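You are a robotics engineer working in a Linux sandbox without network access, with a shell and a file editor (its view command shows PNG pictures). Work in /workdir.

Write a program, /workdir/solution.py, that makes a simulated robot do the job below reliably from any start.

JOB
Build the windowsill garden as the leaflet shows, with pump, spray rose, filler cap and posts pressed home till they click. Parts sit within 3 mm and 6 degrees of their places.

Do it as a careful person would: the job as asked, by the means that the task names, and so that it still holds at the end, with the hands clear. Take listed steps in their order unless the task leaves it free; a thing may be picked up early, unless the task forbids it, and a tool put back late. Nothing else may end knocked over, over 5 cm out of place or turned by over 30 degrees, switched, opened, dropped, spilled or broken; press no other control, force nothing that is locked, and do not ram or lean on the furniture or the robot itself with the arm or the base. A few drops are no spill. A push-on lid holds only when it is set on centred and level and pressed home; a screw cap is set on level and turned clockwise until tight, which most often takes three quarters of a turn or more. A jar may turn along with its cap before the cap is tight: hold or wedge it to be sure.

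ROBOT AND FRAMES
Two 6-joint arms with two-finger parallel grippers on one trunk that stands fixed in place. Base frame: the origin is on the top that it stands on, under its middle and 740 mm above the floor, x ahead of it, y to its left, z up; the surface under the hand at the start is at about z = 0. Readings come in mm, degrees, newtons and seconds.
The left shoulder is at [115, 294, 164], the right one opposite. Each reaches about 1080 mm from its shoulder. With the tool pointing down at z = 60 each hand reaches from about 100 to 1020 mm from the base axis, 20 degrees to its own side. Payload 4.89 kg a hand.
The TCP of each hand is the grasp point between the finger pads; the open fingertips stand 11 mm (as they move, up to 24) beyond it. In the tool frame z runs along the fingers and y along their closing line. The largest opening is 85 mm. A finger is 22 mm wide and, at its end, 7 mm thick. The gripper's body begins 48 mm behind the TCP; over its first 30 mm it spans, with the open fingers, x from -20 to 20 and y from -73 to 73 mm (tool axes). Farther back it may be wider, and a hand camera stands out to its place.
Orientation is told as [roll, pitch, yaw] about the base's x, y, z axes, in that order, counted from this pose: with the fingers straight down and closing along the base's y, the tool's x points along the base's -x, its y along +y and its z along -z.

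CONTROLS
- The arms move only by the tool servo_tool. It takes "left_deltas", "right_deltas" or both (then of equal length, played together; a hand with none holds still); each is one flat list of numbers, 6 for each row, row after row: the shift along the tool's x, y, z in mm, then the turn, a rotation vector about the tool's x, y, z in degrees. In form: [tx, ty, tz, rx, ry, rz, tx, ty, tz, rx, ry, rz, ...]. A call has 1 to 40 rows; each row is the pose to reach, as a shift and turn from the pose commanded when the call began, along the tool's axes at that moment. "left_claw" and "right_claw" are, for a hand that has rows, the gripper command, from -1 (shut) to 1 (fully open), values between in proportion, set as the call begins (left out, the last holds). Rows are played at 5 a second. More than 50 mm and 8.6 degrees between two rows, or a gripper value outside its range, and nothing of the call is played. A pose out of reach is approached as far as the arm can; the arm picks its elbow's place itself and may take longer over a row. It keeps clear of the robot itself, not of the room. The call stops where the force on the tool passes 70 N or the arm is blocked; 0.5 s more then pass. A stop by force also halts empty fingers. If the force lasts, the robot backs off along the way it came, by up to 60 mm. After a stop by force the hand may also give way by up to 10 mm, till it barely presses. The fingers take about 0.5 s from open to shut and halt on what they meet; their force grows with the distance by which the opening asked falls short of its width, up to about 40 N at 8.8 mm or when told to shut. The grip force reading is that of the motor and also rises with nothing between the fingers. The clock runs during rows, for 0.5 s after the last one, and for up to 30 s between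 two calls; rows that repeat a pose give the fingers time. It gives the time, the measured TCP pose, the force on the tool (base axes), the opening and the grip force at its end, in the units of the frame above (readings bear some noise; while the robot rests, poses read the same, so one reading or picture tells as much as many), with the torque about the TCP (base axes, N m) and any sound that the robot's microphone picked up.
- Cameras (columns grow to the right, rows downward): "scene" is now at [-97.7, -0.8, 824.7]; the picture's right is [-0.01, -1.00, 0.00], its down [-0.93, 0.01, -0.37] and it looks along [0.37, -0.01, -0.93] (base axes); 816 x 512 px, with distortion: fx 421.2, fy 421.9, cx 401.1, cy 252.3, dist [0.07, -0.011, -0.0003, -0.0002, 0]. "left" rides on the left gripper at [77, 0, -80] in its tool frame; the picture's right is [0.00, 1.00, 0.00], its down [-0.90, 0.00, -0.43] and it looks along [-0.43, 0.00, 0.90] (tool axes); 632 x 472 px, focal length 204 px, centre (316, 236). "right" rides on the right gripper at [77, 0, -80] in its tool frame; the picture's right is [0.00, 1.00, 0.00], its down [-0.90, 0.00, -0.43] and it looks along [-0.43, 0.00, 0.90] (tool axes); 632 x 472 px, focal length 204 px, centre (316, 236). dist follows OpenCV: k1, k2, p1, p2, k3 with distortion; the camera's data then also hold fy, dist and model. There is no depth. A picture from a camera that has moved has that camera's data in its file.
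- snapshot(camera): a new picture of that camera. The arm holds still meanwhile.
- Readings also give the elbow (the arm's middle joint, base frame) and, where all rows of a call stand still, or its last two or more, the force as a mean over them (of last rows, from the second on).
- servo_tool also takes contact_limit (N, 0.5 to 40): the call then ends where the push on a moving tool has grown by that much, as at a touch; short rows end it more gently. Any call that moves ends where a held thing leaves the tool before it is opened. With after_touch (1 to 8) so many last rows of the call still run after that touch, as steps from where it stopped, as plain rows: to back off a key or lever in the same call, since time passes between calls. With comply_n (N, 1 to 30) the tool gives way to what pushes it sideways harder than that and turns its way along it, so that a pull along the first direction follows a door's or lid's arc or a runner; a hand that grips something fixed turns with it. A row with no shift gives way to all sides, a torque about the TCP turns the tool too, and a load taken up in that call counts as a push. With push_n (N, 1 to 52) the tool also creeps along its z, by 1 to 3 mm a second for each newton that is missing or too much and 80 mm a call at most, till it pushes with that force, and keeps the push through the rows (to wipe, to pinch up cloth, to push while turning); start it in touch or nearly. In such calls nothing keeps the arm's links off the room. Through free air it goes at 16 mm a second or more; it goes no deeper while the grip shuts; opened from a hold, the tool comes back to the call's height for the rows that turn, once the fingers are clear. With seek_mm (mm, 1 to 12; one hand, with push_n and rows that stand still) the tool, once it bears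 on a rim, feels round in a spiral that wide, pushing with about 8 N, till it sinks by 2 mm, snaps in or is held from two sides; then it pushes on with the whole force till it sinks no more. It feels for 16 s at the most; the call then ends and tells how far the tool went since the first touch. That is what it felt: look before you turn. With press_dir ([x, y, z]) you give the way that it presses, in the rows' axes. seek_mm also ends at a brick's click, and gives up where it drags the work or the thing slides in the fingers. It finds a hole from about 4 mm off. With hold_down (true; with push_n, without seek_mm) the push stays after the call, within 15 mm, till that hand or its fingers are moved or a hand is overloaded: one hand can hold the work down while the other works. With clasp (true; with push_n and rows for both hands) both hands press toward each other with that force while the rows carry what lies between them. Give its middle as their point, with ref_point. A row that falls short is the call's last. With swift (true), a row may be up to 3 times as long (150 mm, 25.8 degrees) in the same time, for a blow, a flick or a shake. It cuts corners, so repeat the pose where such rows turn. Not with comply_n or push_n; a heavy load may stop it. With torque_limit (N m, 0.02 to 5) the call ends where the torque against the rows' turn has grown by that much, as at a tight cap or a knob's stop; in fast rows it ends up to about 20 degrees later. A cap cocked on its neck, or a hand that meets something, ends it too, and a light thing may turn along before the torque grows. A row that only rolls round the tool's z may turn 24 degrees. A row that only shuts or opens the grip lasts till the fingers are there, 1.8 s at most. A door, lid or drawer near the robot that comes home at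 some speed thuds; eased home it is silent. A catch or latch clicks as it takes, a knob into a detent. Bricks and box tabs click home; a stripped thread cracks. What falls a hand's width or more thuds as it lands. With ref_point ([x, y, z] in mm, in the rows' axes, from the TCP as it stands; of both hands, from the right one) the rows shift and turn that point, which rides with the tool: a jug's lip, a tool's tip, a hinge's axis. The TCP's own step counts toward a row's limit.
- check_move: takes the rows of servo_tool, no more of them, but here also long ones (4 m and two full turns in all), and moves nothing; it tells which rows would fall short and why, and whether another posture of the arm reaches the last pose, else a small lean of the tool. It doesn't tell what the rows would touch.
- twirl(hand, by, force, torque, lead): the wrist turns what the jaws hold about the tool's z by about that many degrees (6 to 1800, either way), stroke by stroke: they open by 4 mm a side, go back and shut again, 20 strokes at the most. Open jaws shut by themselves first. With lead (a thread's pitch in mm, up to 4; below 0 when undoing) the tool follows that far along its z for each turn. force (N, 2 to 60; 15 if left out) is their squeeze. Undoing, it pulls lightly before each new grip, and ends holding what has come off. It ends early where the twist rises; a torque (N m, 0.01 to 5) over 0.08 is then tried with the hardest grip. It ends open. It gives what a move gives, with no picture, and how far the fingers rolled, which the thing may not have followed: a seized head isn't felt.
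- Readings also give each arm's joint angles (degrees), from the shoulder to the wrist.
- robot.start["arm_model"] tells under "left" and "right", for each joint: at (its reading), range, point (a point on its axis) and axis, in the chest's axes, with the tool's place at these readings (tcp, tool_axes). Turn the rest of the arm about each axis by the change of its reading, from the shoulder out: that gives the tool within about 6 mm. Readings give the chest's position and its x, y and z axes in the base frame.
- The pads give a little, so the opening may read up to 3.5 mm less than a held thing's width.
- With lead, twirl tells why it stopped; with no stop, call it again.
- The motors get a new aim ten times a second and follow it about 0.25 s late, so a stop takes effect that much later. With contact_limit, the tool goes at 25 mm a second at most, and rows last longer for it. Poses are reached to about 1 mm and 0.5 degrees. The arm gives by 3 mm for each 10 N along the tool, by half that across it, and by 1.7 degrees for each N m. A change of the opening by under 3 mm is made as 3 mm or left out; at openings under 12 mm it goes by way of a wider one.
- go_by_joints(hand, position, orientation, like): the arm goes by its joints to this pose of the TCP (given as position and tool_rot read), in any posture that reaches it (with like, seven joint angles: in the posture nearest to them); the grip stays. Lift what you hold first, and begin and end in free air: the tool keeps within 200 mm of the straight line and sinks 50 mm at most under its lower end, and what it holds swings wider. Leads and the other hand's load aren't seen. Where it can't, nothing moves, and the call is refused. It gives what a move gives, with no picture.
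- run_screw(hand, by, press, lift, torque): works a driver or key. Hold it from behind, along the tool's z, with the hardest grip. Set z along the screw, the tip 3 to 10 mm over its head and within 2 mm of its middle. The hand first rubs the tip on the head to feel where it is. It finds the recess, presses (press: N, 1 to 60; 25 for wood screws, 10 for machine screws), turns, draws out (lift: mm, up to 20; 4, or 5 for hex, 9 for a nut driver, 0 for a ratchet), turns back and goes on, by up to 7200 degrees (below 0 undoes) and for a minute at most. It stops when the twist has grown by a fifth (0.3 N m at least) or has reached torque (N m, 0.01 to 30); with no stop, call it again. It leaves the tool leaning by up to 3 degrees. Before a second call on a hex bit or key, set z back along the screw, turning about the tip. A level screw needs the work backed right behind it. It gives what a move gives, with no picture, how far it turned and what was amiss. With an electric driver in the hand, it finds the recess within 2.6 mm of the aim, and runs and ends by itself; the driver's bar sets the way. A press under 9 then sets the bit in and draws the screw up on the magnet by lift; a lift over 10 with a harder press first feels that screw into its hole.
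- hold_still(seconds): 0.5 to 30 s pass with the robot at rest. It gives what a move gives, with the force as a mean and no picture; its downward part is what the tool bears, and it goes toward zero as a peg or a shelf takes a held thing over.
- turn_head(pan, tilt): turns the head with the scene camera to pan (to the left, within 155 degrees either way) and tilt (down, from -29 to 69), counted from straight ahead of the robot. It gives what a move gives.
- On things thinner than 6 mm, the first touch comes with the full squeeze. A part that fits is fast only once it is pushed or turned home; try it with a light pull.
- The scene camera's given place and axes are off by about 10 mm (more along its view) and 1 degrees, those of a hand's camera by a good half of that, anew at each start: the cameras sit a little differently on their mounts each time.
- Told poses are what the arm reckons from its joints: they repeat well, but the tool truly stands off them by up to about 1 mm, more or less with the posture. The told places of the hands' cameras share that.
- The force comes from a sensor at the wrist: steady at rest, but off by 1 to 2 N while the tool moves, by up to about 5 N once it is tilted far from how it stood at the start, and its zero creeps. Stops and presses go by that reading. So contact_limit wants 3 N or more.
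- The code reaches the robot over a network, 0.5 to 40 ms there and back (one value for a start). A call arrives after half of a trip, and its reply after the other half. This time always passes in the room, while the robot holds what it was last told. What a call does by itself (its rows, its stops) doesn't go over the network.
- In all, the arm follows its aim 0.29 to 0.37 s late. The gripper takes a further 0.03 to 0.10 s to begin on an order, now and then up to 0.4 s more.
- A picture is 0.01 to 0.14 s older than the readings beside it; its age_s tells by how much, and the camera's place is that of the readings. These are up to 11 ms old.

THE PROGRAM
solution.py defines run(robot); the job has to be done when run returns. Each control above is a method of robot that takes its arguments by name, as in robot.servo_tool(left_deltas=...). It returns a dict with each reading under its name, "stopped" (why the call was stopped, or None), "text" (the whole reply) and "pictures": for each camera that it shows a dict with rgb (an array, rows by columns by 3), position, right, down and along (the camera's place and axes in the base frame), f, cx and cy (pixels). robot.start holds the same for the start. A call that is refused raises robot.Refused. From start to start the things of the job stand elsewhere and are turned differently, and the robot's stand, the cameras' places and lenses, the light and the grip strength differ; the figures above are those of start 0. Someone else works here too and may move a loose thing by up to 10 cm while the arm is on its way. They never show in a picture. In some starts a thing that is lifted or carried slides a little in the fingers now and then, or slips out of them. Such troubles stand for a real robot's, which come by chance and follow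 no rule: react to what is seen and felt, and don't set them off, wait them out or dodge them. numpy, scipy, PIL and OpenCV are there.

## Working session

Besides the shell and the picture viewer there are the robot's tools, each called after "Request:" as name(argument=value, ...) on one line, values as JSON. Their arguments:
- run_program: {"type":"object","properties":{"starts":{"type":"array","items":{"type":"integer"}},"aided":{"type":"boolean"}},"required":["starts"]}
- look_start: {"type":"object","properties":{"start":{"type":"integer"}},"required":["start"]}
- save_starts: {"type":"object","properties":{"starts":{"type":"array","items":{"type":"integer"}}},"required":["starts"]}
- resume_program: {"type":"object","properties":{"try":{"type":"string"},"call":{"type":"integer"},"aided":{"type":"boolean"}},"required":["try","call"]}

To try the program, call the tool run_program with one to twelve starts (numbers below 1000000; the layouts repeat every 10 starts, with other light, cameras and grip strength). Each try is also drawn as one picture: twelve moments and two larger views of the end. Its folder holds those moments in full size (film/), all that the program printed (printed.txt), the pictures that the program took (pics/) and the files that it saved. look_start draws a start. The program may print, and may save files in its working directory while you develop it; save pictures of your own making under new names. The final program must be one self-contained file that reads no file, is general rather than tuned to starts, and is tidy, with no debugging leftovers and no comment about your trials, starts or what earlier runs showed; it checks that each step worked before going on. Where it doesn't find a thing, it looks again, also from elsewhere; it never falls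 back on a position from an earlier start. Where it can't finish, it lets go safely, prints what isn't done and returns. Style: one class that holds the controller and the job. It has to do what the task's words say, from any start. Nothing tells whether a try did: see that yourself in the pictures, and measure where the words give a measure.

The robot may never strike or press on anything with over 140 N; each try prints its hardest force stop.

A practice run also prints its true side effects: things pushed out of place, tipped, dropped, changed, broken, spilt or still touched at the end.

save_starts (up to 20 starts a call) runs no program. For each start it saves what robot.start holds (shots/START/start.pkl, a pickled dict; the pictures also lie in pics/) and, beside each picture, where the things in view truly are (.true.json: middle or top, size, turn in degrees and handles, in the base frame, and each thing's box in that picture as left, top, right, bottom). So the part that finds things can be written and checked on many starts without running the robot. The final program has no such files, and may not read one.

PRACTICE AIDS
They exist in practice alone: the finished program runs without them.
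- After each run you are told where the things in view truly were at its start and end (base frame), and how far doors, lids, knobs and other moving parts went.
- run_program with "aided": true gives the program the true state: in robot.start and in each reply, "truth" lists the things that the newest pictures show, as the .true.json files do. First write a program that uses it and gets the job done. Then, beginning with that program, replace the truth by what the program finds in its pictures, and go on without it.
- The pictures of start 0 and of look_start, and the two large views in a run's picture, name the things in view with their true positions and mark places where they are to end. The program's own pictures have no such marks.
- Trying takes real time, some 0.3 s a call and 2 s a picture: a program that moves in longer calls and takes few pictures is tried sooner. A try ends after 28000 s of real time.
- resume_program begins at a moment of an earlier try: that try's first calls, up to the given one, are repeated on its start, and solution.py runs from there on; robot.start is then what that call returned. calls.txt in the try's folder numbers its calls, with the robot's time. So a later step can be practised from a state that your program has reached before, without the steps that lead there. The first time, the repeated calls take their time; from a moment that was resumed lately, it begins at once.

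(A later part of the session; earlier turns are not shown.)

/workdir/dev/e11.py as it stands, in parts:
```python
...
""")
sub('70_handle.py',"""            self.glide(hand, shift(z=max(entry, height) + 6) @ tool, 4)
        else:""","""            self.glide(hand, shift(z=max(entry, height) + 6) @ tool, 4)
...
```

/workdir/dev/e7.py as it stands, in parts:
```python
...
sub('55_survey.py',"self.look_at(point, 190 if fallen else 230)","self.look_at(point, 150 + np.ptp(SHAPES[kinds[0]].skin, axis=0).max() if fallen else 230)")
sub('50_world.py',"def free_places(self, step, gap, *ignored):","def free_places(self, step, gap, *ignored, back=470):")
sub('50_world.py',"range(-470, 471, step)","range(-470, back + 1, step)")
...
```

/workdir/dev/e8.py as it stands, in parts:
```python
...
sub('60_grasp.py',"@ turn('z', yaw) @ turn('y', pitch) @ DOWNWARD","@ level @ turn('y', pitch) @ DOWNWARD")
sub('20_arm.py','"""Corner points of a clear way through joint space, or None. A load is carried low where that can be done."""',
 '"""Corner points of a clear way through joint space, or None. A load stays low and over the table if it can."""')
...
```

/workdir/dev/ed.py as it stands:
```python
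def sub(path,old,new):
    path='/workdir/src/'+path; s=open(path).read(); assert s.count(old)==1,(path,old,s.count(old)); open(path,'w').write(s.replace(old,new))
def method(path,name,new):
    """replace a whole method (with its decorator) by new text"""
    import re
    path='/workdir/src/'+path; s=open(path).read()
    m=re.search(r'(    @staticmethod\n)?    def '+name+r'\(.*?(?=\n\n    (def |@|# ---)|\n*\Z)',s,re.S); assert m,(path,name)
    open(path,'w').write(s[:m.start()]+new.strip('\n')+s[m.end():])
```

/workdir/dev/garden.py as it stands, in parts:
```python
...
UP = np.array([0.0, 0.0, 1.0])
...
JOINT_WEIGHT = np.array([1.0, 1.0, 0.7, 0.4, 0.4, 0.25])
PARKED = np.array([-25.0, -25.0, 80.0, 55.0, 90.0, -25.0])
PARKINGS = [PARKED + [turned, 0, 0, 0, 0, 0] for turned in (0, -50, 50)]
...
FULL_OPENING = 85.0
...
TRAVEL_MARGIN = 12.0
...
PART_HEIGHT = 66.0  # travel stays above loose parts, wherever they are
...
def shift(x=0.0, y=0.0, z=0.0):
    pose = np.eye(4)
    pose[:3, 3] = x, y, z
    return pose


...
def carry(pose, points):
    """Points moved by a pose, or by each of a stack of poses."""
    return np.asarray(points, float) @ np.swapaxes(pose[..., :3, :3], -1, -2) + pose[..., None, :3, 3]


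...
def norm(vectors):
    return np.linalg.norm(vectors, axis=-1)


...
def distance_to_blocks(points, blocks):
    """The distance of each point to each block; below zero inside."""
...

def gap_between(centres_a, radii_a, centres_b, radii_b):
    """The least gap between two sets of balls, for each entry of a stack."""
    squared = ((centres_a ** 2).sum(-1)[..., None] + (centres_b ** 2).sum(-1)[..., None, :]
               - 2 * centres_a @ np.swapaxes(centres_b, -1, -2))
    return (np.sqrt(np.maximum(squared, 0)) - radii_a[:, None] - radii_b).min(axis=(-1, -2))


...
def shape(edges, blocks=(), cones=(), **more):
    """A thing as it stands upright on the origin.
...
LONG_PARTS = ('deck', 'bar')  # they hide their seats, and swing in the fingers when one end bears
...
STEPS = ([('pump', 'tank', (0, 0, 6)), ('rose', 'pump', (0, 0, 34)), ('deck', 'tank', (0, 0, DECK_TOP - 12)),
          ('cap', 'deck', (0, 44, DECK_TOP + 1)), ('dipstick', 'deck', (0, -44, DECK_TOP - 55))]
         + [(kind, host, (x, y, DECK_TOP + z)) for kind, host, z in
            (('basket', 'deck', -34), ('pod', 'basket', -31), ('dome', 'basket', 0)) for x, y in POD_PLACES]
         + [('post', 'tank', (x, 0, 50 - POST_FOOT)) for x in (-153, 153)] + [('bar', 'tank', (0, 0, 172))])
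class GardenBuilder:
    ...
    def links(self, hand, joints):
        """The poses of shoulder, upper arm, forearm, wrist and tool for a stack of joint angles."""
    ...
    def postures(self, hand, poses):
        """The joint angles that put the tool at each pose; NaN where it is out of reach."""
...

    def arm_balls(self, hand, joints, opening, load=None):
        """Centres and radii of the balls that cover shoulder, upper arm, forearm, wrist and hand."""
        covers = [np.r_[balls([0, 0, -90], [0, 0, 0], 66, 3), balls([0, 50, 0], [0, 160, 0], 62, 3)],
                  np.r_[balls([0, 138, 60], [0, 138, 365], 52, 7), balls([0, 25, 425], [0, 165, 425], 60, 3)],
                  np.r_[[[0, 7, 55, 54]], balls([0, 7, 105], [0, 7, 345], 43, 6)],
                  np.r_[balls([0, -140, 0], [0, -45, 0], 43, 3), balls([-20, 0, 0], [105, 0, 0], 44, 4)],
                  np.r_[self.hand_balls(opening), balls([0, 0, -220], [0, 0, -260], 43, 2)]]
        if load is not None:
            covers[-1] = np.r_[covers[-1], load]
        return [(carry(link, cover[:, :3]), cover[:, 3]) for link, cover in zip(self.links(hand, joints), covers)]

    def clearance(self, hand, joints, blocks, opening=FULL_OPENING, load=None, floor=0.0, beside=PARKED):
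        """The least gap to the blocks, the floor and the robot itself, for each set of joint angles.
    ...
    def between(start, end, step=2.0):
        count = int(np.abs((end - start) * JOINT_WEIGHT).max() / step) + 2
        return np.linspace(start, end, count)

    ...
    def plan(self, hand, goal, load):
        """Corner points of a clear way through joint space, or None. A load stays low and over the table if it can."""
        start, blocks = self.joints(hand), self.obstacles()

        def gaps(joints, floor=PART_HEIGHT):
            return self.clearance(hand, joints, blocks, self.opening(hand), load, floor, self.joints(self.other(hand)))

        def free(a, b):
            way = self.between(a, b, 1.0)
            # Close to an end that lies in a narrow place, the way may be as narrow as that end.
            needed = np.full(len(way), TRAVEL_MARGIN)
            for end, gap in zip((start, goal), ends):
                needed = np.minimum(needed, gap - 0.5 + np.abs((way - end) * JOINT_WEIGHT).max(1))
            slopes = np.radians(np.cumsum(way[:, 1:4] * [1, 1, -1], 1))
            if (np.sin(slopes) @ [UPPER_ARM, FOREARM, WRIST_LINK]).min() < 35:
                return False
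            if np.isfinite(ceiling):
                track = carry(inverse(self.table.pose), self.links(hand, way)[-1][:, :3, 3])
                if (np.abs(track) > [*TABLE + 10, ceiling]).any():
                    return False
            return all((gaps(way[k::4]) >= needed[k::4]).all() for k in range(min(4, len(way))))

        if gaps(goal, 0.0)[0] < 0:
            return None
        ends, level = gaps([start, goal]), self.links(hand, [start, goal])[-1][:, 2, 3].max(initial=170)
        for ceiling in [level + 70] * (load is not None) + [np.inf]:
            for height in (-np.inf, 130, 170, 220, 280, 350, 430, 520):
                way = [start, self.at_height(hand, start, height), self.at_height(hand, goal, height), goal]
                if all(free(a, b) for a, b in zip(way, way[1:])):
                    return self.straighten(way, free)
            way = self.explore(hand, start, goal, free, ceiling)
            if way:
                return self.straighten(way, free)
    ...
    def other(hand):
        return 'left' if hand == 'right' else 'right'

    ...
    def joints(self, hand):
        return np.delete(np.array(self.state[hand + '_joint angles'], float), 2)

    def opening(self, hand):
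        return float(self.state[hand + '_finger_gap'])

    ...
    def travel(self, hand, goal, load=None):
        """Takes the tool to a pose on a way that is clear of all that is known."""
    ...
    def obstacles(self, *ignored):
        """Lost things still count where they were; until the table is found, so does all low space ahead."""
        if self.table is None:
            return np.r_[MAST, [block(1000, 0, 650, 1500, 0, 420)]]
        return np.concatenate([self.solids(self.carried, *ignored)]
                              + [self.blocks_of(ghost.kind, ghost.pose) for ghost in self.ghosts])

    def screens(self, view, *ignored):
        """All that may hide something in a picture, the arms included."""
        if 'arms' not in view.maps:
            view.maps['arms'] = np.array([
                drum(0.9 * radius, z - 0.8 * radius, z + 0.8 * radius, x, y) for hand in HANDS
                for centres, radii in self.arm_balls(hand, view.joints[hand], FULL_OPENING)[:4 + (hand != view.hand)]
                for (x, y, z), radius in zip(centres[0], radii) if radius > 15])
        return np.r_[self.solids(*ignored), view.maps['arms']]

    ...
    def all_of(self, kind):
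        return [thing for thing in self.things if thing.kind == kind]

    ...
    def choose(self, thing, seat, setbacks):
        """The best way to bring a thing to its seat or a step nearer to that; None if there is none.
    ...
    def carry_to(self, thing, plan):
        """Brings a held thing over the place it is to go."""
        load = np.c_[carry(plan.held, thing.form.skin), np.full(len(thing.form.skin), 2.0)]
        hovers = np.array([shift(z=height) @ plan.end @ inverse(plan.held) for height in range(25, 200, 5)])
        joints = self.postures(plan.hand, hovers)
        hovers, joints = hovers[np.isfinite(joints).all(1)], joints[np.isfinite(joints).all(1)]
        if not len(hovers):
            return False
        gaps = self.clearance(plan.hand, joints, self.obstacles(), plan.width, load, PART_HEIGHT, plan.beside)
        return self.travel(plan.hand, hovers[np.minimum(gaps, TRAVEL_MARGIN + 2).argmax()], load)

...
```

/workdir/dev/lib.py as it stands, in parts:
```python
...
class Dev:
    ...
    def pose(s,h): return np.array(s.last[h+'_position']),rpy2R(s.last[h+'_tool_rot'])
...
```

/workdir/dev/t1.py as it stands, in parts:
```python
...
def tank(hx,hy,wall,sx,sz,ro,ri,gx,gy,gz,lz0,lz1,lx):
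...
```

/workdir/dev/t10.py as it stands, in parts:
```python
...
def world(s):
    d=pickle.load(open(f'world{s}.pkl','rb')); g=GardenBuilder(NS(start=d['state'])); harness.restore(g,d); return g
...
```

```bash
cd /workdir/dev; export OMP_NUM_THREADS=1; cat >> t63.py <<'E'
    B=g.obstacles()
    for p,q in zip(way,way[1:]): print(g.clearance(h,g.between(p,q,1.0),B,38,load,66,g.joints(g.other(h))).round().astype(int))
print(bar.form.skin[bar.form.skin[:,0].argsort()].round().astype(int).tolist()[:24])
E
python3 t63.py | tail -22
```

```text
027_start91 [array([ 363.6, -165.3,   24.6]), array([ 668.2, -197.8,   24.6])] [815.  82. 109.]
[[  69.   29.   87.  116.   90. -116.]
 [  75.   18.  103.  115.   99.  -98.]
 [  42.   27.   88.  144.  101.    5.]
 [  15.   51.   50.  101.   90.  -16.]]
  min -7.9 147 360 bar at [ 349. -223.  138.] tilt 16.5 pin in bar [-56.  22.  50.]
  min 12.3 243 360 bar at [ 644. -148.  181.] tilt 24.9 pin in bar [ 48. -28.  -9.]
[-28 -25 -21 -15 -10  -3   3  11  10   7   5   2  -2]
[-2 -2 -1  0 -3 -8 -5 -4  1 10 11 20 26 38 29 20 12  4  3  9  1  4  4  6 12 13 13  9  8  9 12 16 19 25]
[25 37 36 25 18 17 21 28 33 37 39 37 36 35 33 32 31 29 28 27 26 24 23 22 21 20 19 17 16]
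027_start93 [array([ 385.9, -138.2,   23.2]), array([ 692.1, -143.7,   23.2])] [ 537. -141.  228.]
[[ 71.  17.  98. 115.  90. -24.]
 [ 39.  33.  64.  97.  90.  38.]]
  min 2.0 121 163 bar at [ 432. -181.  189.] tilt 0.5 pin in bar [-60.  20.  -2.]
  min 14.2 156 163 bar at [ 523. -149.  201.] tilt 0.6 pin in bar [168.  18. -14.]
[-27 -15   1  16  11   8   6   6   8   9   3  -2  -5  -5  -3   1   7  14  23  27  23  22  16   6   3  10   8   9  15  15  20  19  18  19]
[[-166, 14, 0], [-160, -19, 0], [-150, -3, 16], [-138, 19, 16], [-138, -19, 0], [-126, 19, 0], [-125, -7, 16], [-116, 19, 16], [-104, 19, 0], [-104, -19, 0], [-97, -7, 16], [-82, -19, 0], [-82, 19, 0], [-72, 19, 16], [-72, -19, 16], [-50, 19, 0], [-50, -19, 0], [-38, -19, 16], [-32, 7, 16], [-16, -19, 0], [-16, 19, 0], [-14, -7, 16], [5, 7, 16], [6, -19, 0]]
```

```bash
cd /workdir/dev; export OMP_NUM_THREADS=1; cat > e14.py <<'E'
from ed import *
sub('20_arm.py',"def arm_balls(self, hand, joints, opening, load=None):","def arm_balls(self, hand, joints, opening=FULL_OPENING):")
sub('20_arm.py',"""        if load is not None:
            covers[-1] = np.r_[covers[-1], load]
""","")
sub('50_world.py',"view.joints[hand], FULL_OPENING)","view.joints[hand])")
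method('20_arm.py','clearance','''
    def arm_gaps(self, hand, joints, blocks, opening=FULL_OPENING, floor=0.0, beside=PARKED):
        """For each set of joint angles, the gaps to the robot itself, from links and fingers to the blocks, and to the floor.

        beside is the posture of the other arm.
        """
        shoulder, upper, fore, wrist, tool = self.arm_balls(hand, joints, opening)
        centres, radii = joined([upper, fore, wrist, tool])
        # The links get more room than the fingers.
        radii = radii + np.where(radii > 30, 10.0, 0.0)
        own = [gap_between(*outer, *inner) - (18 if outer is tool else 6) for outer, inner in
               ((tool, fore), (tool, upper), (tool, shoulder), (wrist, upper), (wrist, shoulder), (fore, shoulder))]
        own += [gap_between(centres, radii, *joined(self.arm_balls(self.other(hand), beside))) - 25,
                (distance_to_blocks(shoulder[0][:, -1], blocks) - shoulder[1][-1]).min(-1)]
        around = distance_to_blocks(centres, blocks).min(-1) - radii
        return np.array([np.min(own, 0), around[:, radii > 30].min(1), around[:, radii <= 30].min(1),
                         (centres[..., 2] - radii).min(-1) - floor])

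    def clearance(self, *arguments, **options):
        return self.arm_gaps(*arguments, **options).min(0)

    def load_gaps(self, hand, joints, blocks, load, beside):
        """The gaps from the points of a held thing to the arms, to the blocks, and to the height of the loose parts.

        The gap to the blocks is also given for the case that the thing sinks and swings in the fingers.
        """
        tools = self.links(hand, joints)[-1]
        points = carry(tools, load)
        sunk = points - (8 + 0.15 * norm(points[..., :2] - tools[:, None, :2, 3]))[..., None] * UP
        arms = [gap_between(points, np.zeros(len(load)), *joined(parts))
                for parts in (self.arm_balls(hand, joints)[:3], self.arm_balls(self.other(hand), beside))]
        around = [distance_to_blocks(some, blocks).min(axis=(1, 2)) - 4 for some in (points, sunk)]
        return np.array([np.min(arms, 0) - 15, *around, points[..., 2].min(1) - PART_HEIGHT])
''')
sub('05_math.py',"""def gap_between(""","""def joined(parts):
    \"\"\"Several sets of balls, each given by centres and radii, as one.\"\"\"
    return np.concatenate([part[0] for part in parts], 1), np.concatenate([part[1] for part in parts])


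def gap_between(""")
sub('20_arm.py',"""        start, blocks = self.joints(hand), self.obstacles()

        def gaps(joints, floor=PART_HEIGHT):
            return self.clearance(hand, joints, blocks, self.opening(hand), load, floor, self.joints(self.other(hand)))
""","""        start, beside, blocks = self.joints(hand), self.joints(self.other(hand)), self.obstacles()

        def gaps(joints):
            found = self.arm_gaps(hand, joints, blocks, self.opening(hand), PART_HEIGHT, beside)
            return found if load is None else np.r_[found, self.load_gaps(hand, joints, blocks, load, beside)]
""")
sub('20_arm.py',"""            # Close to an end that lies in a narrow place, the way may be as narrow as that end.
            needed = np.full(len(way), TRAVEL_MARGIN)
            for end, gap in zip((start, goal), ends):
                needed = np.minimum(needed, gap - 0.5 + np.abs((way - end) * JOINT_WEIGHT).max(1))
""","""            # A gap that is narrow at an end has to widen from there on; one to the robot itself may do so slowly.
            needed, widening = TRAVEL_MARGIN, np.resize([0.2, 1, 1, 1], ends.shape[1])
            for end, gap in zip((start, goal), ends):
                needed = np.minimum(needed, gap - 0.5 + np.outer(np.abs((way - end) * JOINT_WEIGHT).max(1), widening))
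""")
sub('20_arm.py',"(gaps(way[k::4]) >= needed[k::4])","(gaps(way[k::4]).T >= needed[k::4])")
sub('20_arm.py',"""        if gaps(goal, 0.0)[0] < 0:
            return None
        ends, level = gaps([start, goal]), self""","""        if self.clearance(hand, goal, blocks, self.opening(hand), beside=beside)[0] < 0:
            return None
        ends, level = gaps([start, goal]).T, self""")
sub('70_handle.py',"""        load = np.c_[carry(plan.held, thing.form.skin), np.full(len(thing.form.skin), 2.0)]
""","""        load, blocks = carry(plan.held, thing.form.skin), self.obstacles()
""")
sub('70_handle.py',"""        gaps = self.clearance(plan.hand, joints, self.obstacles(), plan.width, load, PART_HEIGHT, plan.beside)
        return self.travel(plan.hand, hovers[np.minimum(gaps, TRAVEL_MARGIN + 2).argmax()], load)""","""        gaps = np.r_[self.arm_gaps(plan.hand, joints, blocks, plan.width, PART_HEIGHT, plan.beside),
                     self.load_gaps(plan.hand, joints, blocks, load, plan.beside)]
        return self.travel(plan.hand, hovers[(np.minimum(gaps - TRAVEL_MARGIN - 2, 0) ** 2).sum(0).argmin()], load)""")
E
python3 e14.py; ./build.sh; grep -n "clearance(" garden.py | cut -c1-150; cat > t64.py <<'E'
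"""gaps of lifted long parts"""
from t10 import *
for s in range(10):
    g=world(s); out=[]
    for kind,host,P in STEPS:
        seat=g.tank.pose@shift(*P); t=[t for t in g.all_of(kind) if t.seat is None][0]
        if kind in LONG_PARTS:
            c=g.choose(t,seat,0); load=carry(c.held,t.form.skin); Q=g.postures(c.hand,[shift(z=z)@c.tool for z in (20,40,60,80,95,120,140)])
            G=[g.load_gaps(c.hand,Q,g.obstacles(t),load,b) for b in PARKINGS+[PARKED+[d,0,0,0,0,0] for d in(-100,100)]]
            out.append(f"{kind} {c.hand[0]}{'s' if c.seated else 'r'}{c.cost:.0f} p{c.beside[0]:.0f} x{c.held[0,3]:.0f} arms {[int(np.nanmin(x[0])+15) for x in G]} blocks {(G[0][1]+4).round().tolist() if kind=='bar' else int(np.nanmin(G[0][1])+4)}")
        t.pose=seat; t.seat=seat
    print(s,*out,flush=True)
E
python3 t64.py
```

```text
1988 dev/garden.py
441:    def clearance(self, *arguments, **options):
495:        if self.clearance(hand, goal, blocks, self.opening(hand), beside=beside)[0] < 0:
1252:                    and self.clearance(hand, joints, blocks, floor=PART_HEIGHT)[0] > TRAVEL_MARGIN + 5):
1506:                gap = self.clearance(hand, level[kept], blocks, opening, floor=-20.0, beside=beside)
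1511:            low = self.clearance(hand, joints[0][kept], MAST, opening, beside=beside) < 1.0
1512:            body = self.clearance(hand, joints[0][kept], MAST, opening, floor=-np.inf, beside=beside)
0 deck rs3 p-25 x0 arms [146, 146, 146, 146, 146] blocks 66 bar rs6 p-25 x-0 arms [83, 83, 83, 83, 83] blocks [28.0, 16.0, 11.0, 11.0, 11.0, 23.0, 41.0]
1 deck rs3 p-25 x0 arms [206, 206, 206, 206, 206] blocks 65 bar lr16 p25 x-35 arms [-33, 51, -31, 99, 84] blocks [28.0, 29.0, 40.0, 56.0, 69.0, 89.0, 92.0]
2 deck rs3 p-25 x0 arms [251, 251, 251, 251, 251] blocks 23 bar rr15 p-25 x-35 arms [35, 35, 35, 35, 35] blocks [19.0, 18.0, 0.0, -1.0, -1.0, 20.0, 40.0]
3 deck rs3 p-25 x-0 arms [262, 262, 262, 262, 262] blocks 40 bar ls7 p25 x-0 arms [-52, 6, 0, 22, 22] blocks [38.0, 40.0, 42.0, 42.0, 42.0, 47.0, 58.0]
4 deck rs3 p-25 x-0 arms [238, 238, 238, 238, 238] blocks 34 bar lr24 p-75 x-31 arms [-52, -44, -26, 24, 28] blocks [65.0, 66.0, 71.0, 81.0, 91.0, 110.0, 126.0]
5 deck rs2 p-25 x0 arms [251, 251, 251, 251, 251] blocks 31 bar rs5 p-25 x0 arms [72, 72, 72, 72, 72] blocks [24.0, 4.0, -16.0, -19.0, -5.0, 20.0, 40.0]
6 deck rs3 p-25 x0 arms [206, 206, 206, 206, 206] blocks 35 bar rs8 p-25 x0 arms [73, 73, 73, 73, 73] blocks [62.0, 57.0, 57.0, 57.0, 57.0, 61.0, 70.0]
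7 deck rs3 p-25 x0 arms [267, 267, 267, 267, 267] blocks 35 bar rr12 p-25 x35 arms [21, 139, 75, 169, 169] blocks [33.0, 31.0, 30.0, 30.0, 30.0, 36.0, 50.0]
8 deck ls4 p-25 x0 arms [54, -39, 73, 10, 73] blocks 28 bar rs10 p-25 x-0 arms [103, 103, 103, 103, 103] blocks [24.0, 4.0, -16.0, -20.0, -5.0, 20.0, 38.0]
9 deck rs3 p-25 x-0 arms [135, 135, 135, 135, 135] blocks 29 bar rs3 p-25 x0 arms [126, 126, 126, 126, 126] blocks [33.0, 33.0, 43.0, 50.0, 51.0, 56.0, 66.0]
```

```bash
cd /workdir; ls src dev | head -150; wc -l src/*
```

```text
dev:
__pycache__
bench.pkl
brief.py
build.sh
cal0.pkl
cal1.pkl
cal2.pkl
cal3.pkl
cal4.pkl
cal5.pkl
cal6.pkl
cal7.pkl
cal8.pkl
cal9.pkl
calB.py
e1.py
e10.py
e11.py
e12.py
e13.py
e14.py
e2.py
e3.py
e4.py
e5.py
e6.py
e7.py
e8.py
e9.py
ed.py
f.sh
final.sh
garden.py
garden_v20.py
harness.py
hb.py
lib.py
m1.png
m2.png
meas.py
mkbench.py
mkworld.py
mont.py
mount3.pkl
o1
o2
post94.npy
sheet.py
solution_v22.py
t1.py
t10.py
t11.py
t12.py
t13.py
t14.py
t15.py
t16.py
t17.py
t18.py
t19.py
t2.py
t20.py
t21.py
t22.py
t23.py
t24.py
t25.py
t26.py
t27.py
t28.py
t29.py
t3.py
t30.py
t31.py
t32.py
t33.py
t34.py
t35.py
t36.py
t37.py
t38.py
t39.py
t4.py
t40.py
t41.py
t42.py
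t43.py
t44.py
t45.py
t46.py
t47.py
t48.py
t49.py
t5.py
t50.py
t51.py
t52.py
t53.py
t54.py
t55.py
t56.py
t57.py
t58.py
t59.py
t6.py
t60.py
t61.py
t62.py
t63.py
t64.py
t7.py
t8.py
t9.py
world0.pkl
world1.pkl
world2.pkl
world3.pkl
world4.pkl
world5.pkl
world6.pkl
world7.pkl
world8.pkl
world9.pkl

src:
00_head.py
05_math.py
07_shapes.py
08_parts.py
10_class.py
20_arm.py
30_motion.py
40_vision.py
45_detect.py
50_world.py
55_survey.py
60_grasp.py
70_handle.py
    45 src/00_head.py
   104 src/05_math.py
    71 src/07_shapes.py
   129 src/08_parts.py
    18 src/10_class.py
   175 src/20_arm.py
   107 src/30_motion.py
   267 src/40_vision.py
   227 src/45_detect.py
    84 src/50_world.py
   237 src/55_survey.py
   131 src/60_grasp.py
   393 src/70_handle.py
  1988 total
```

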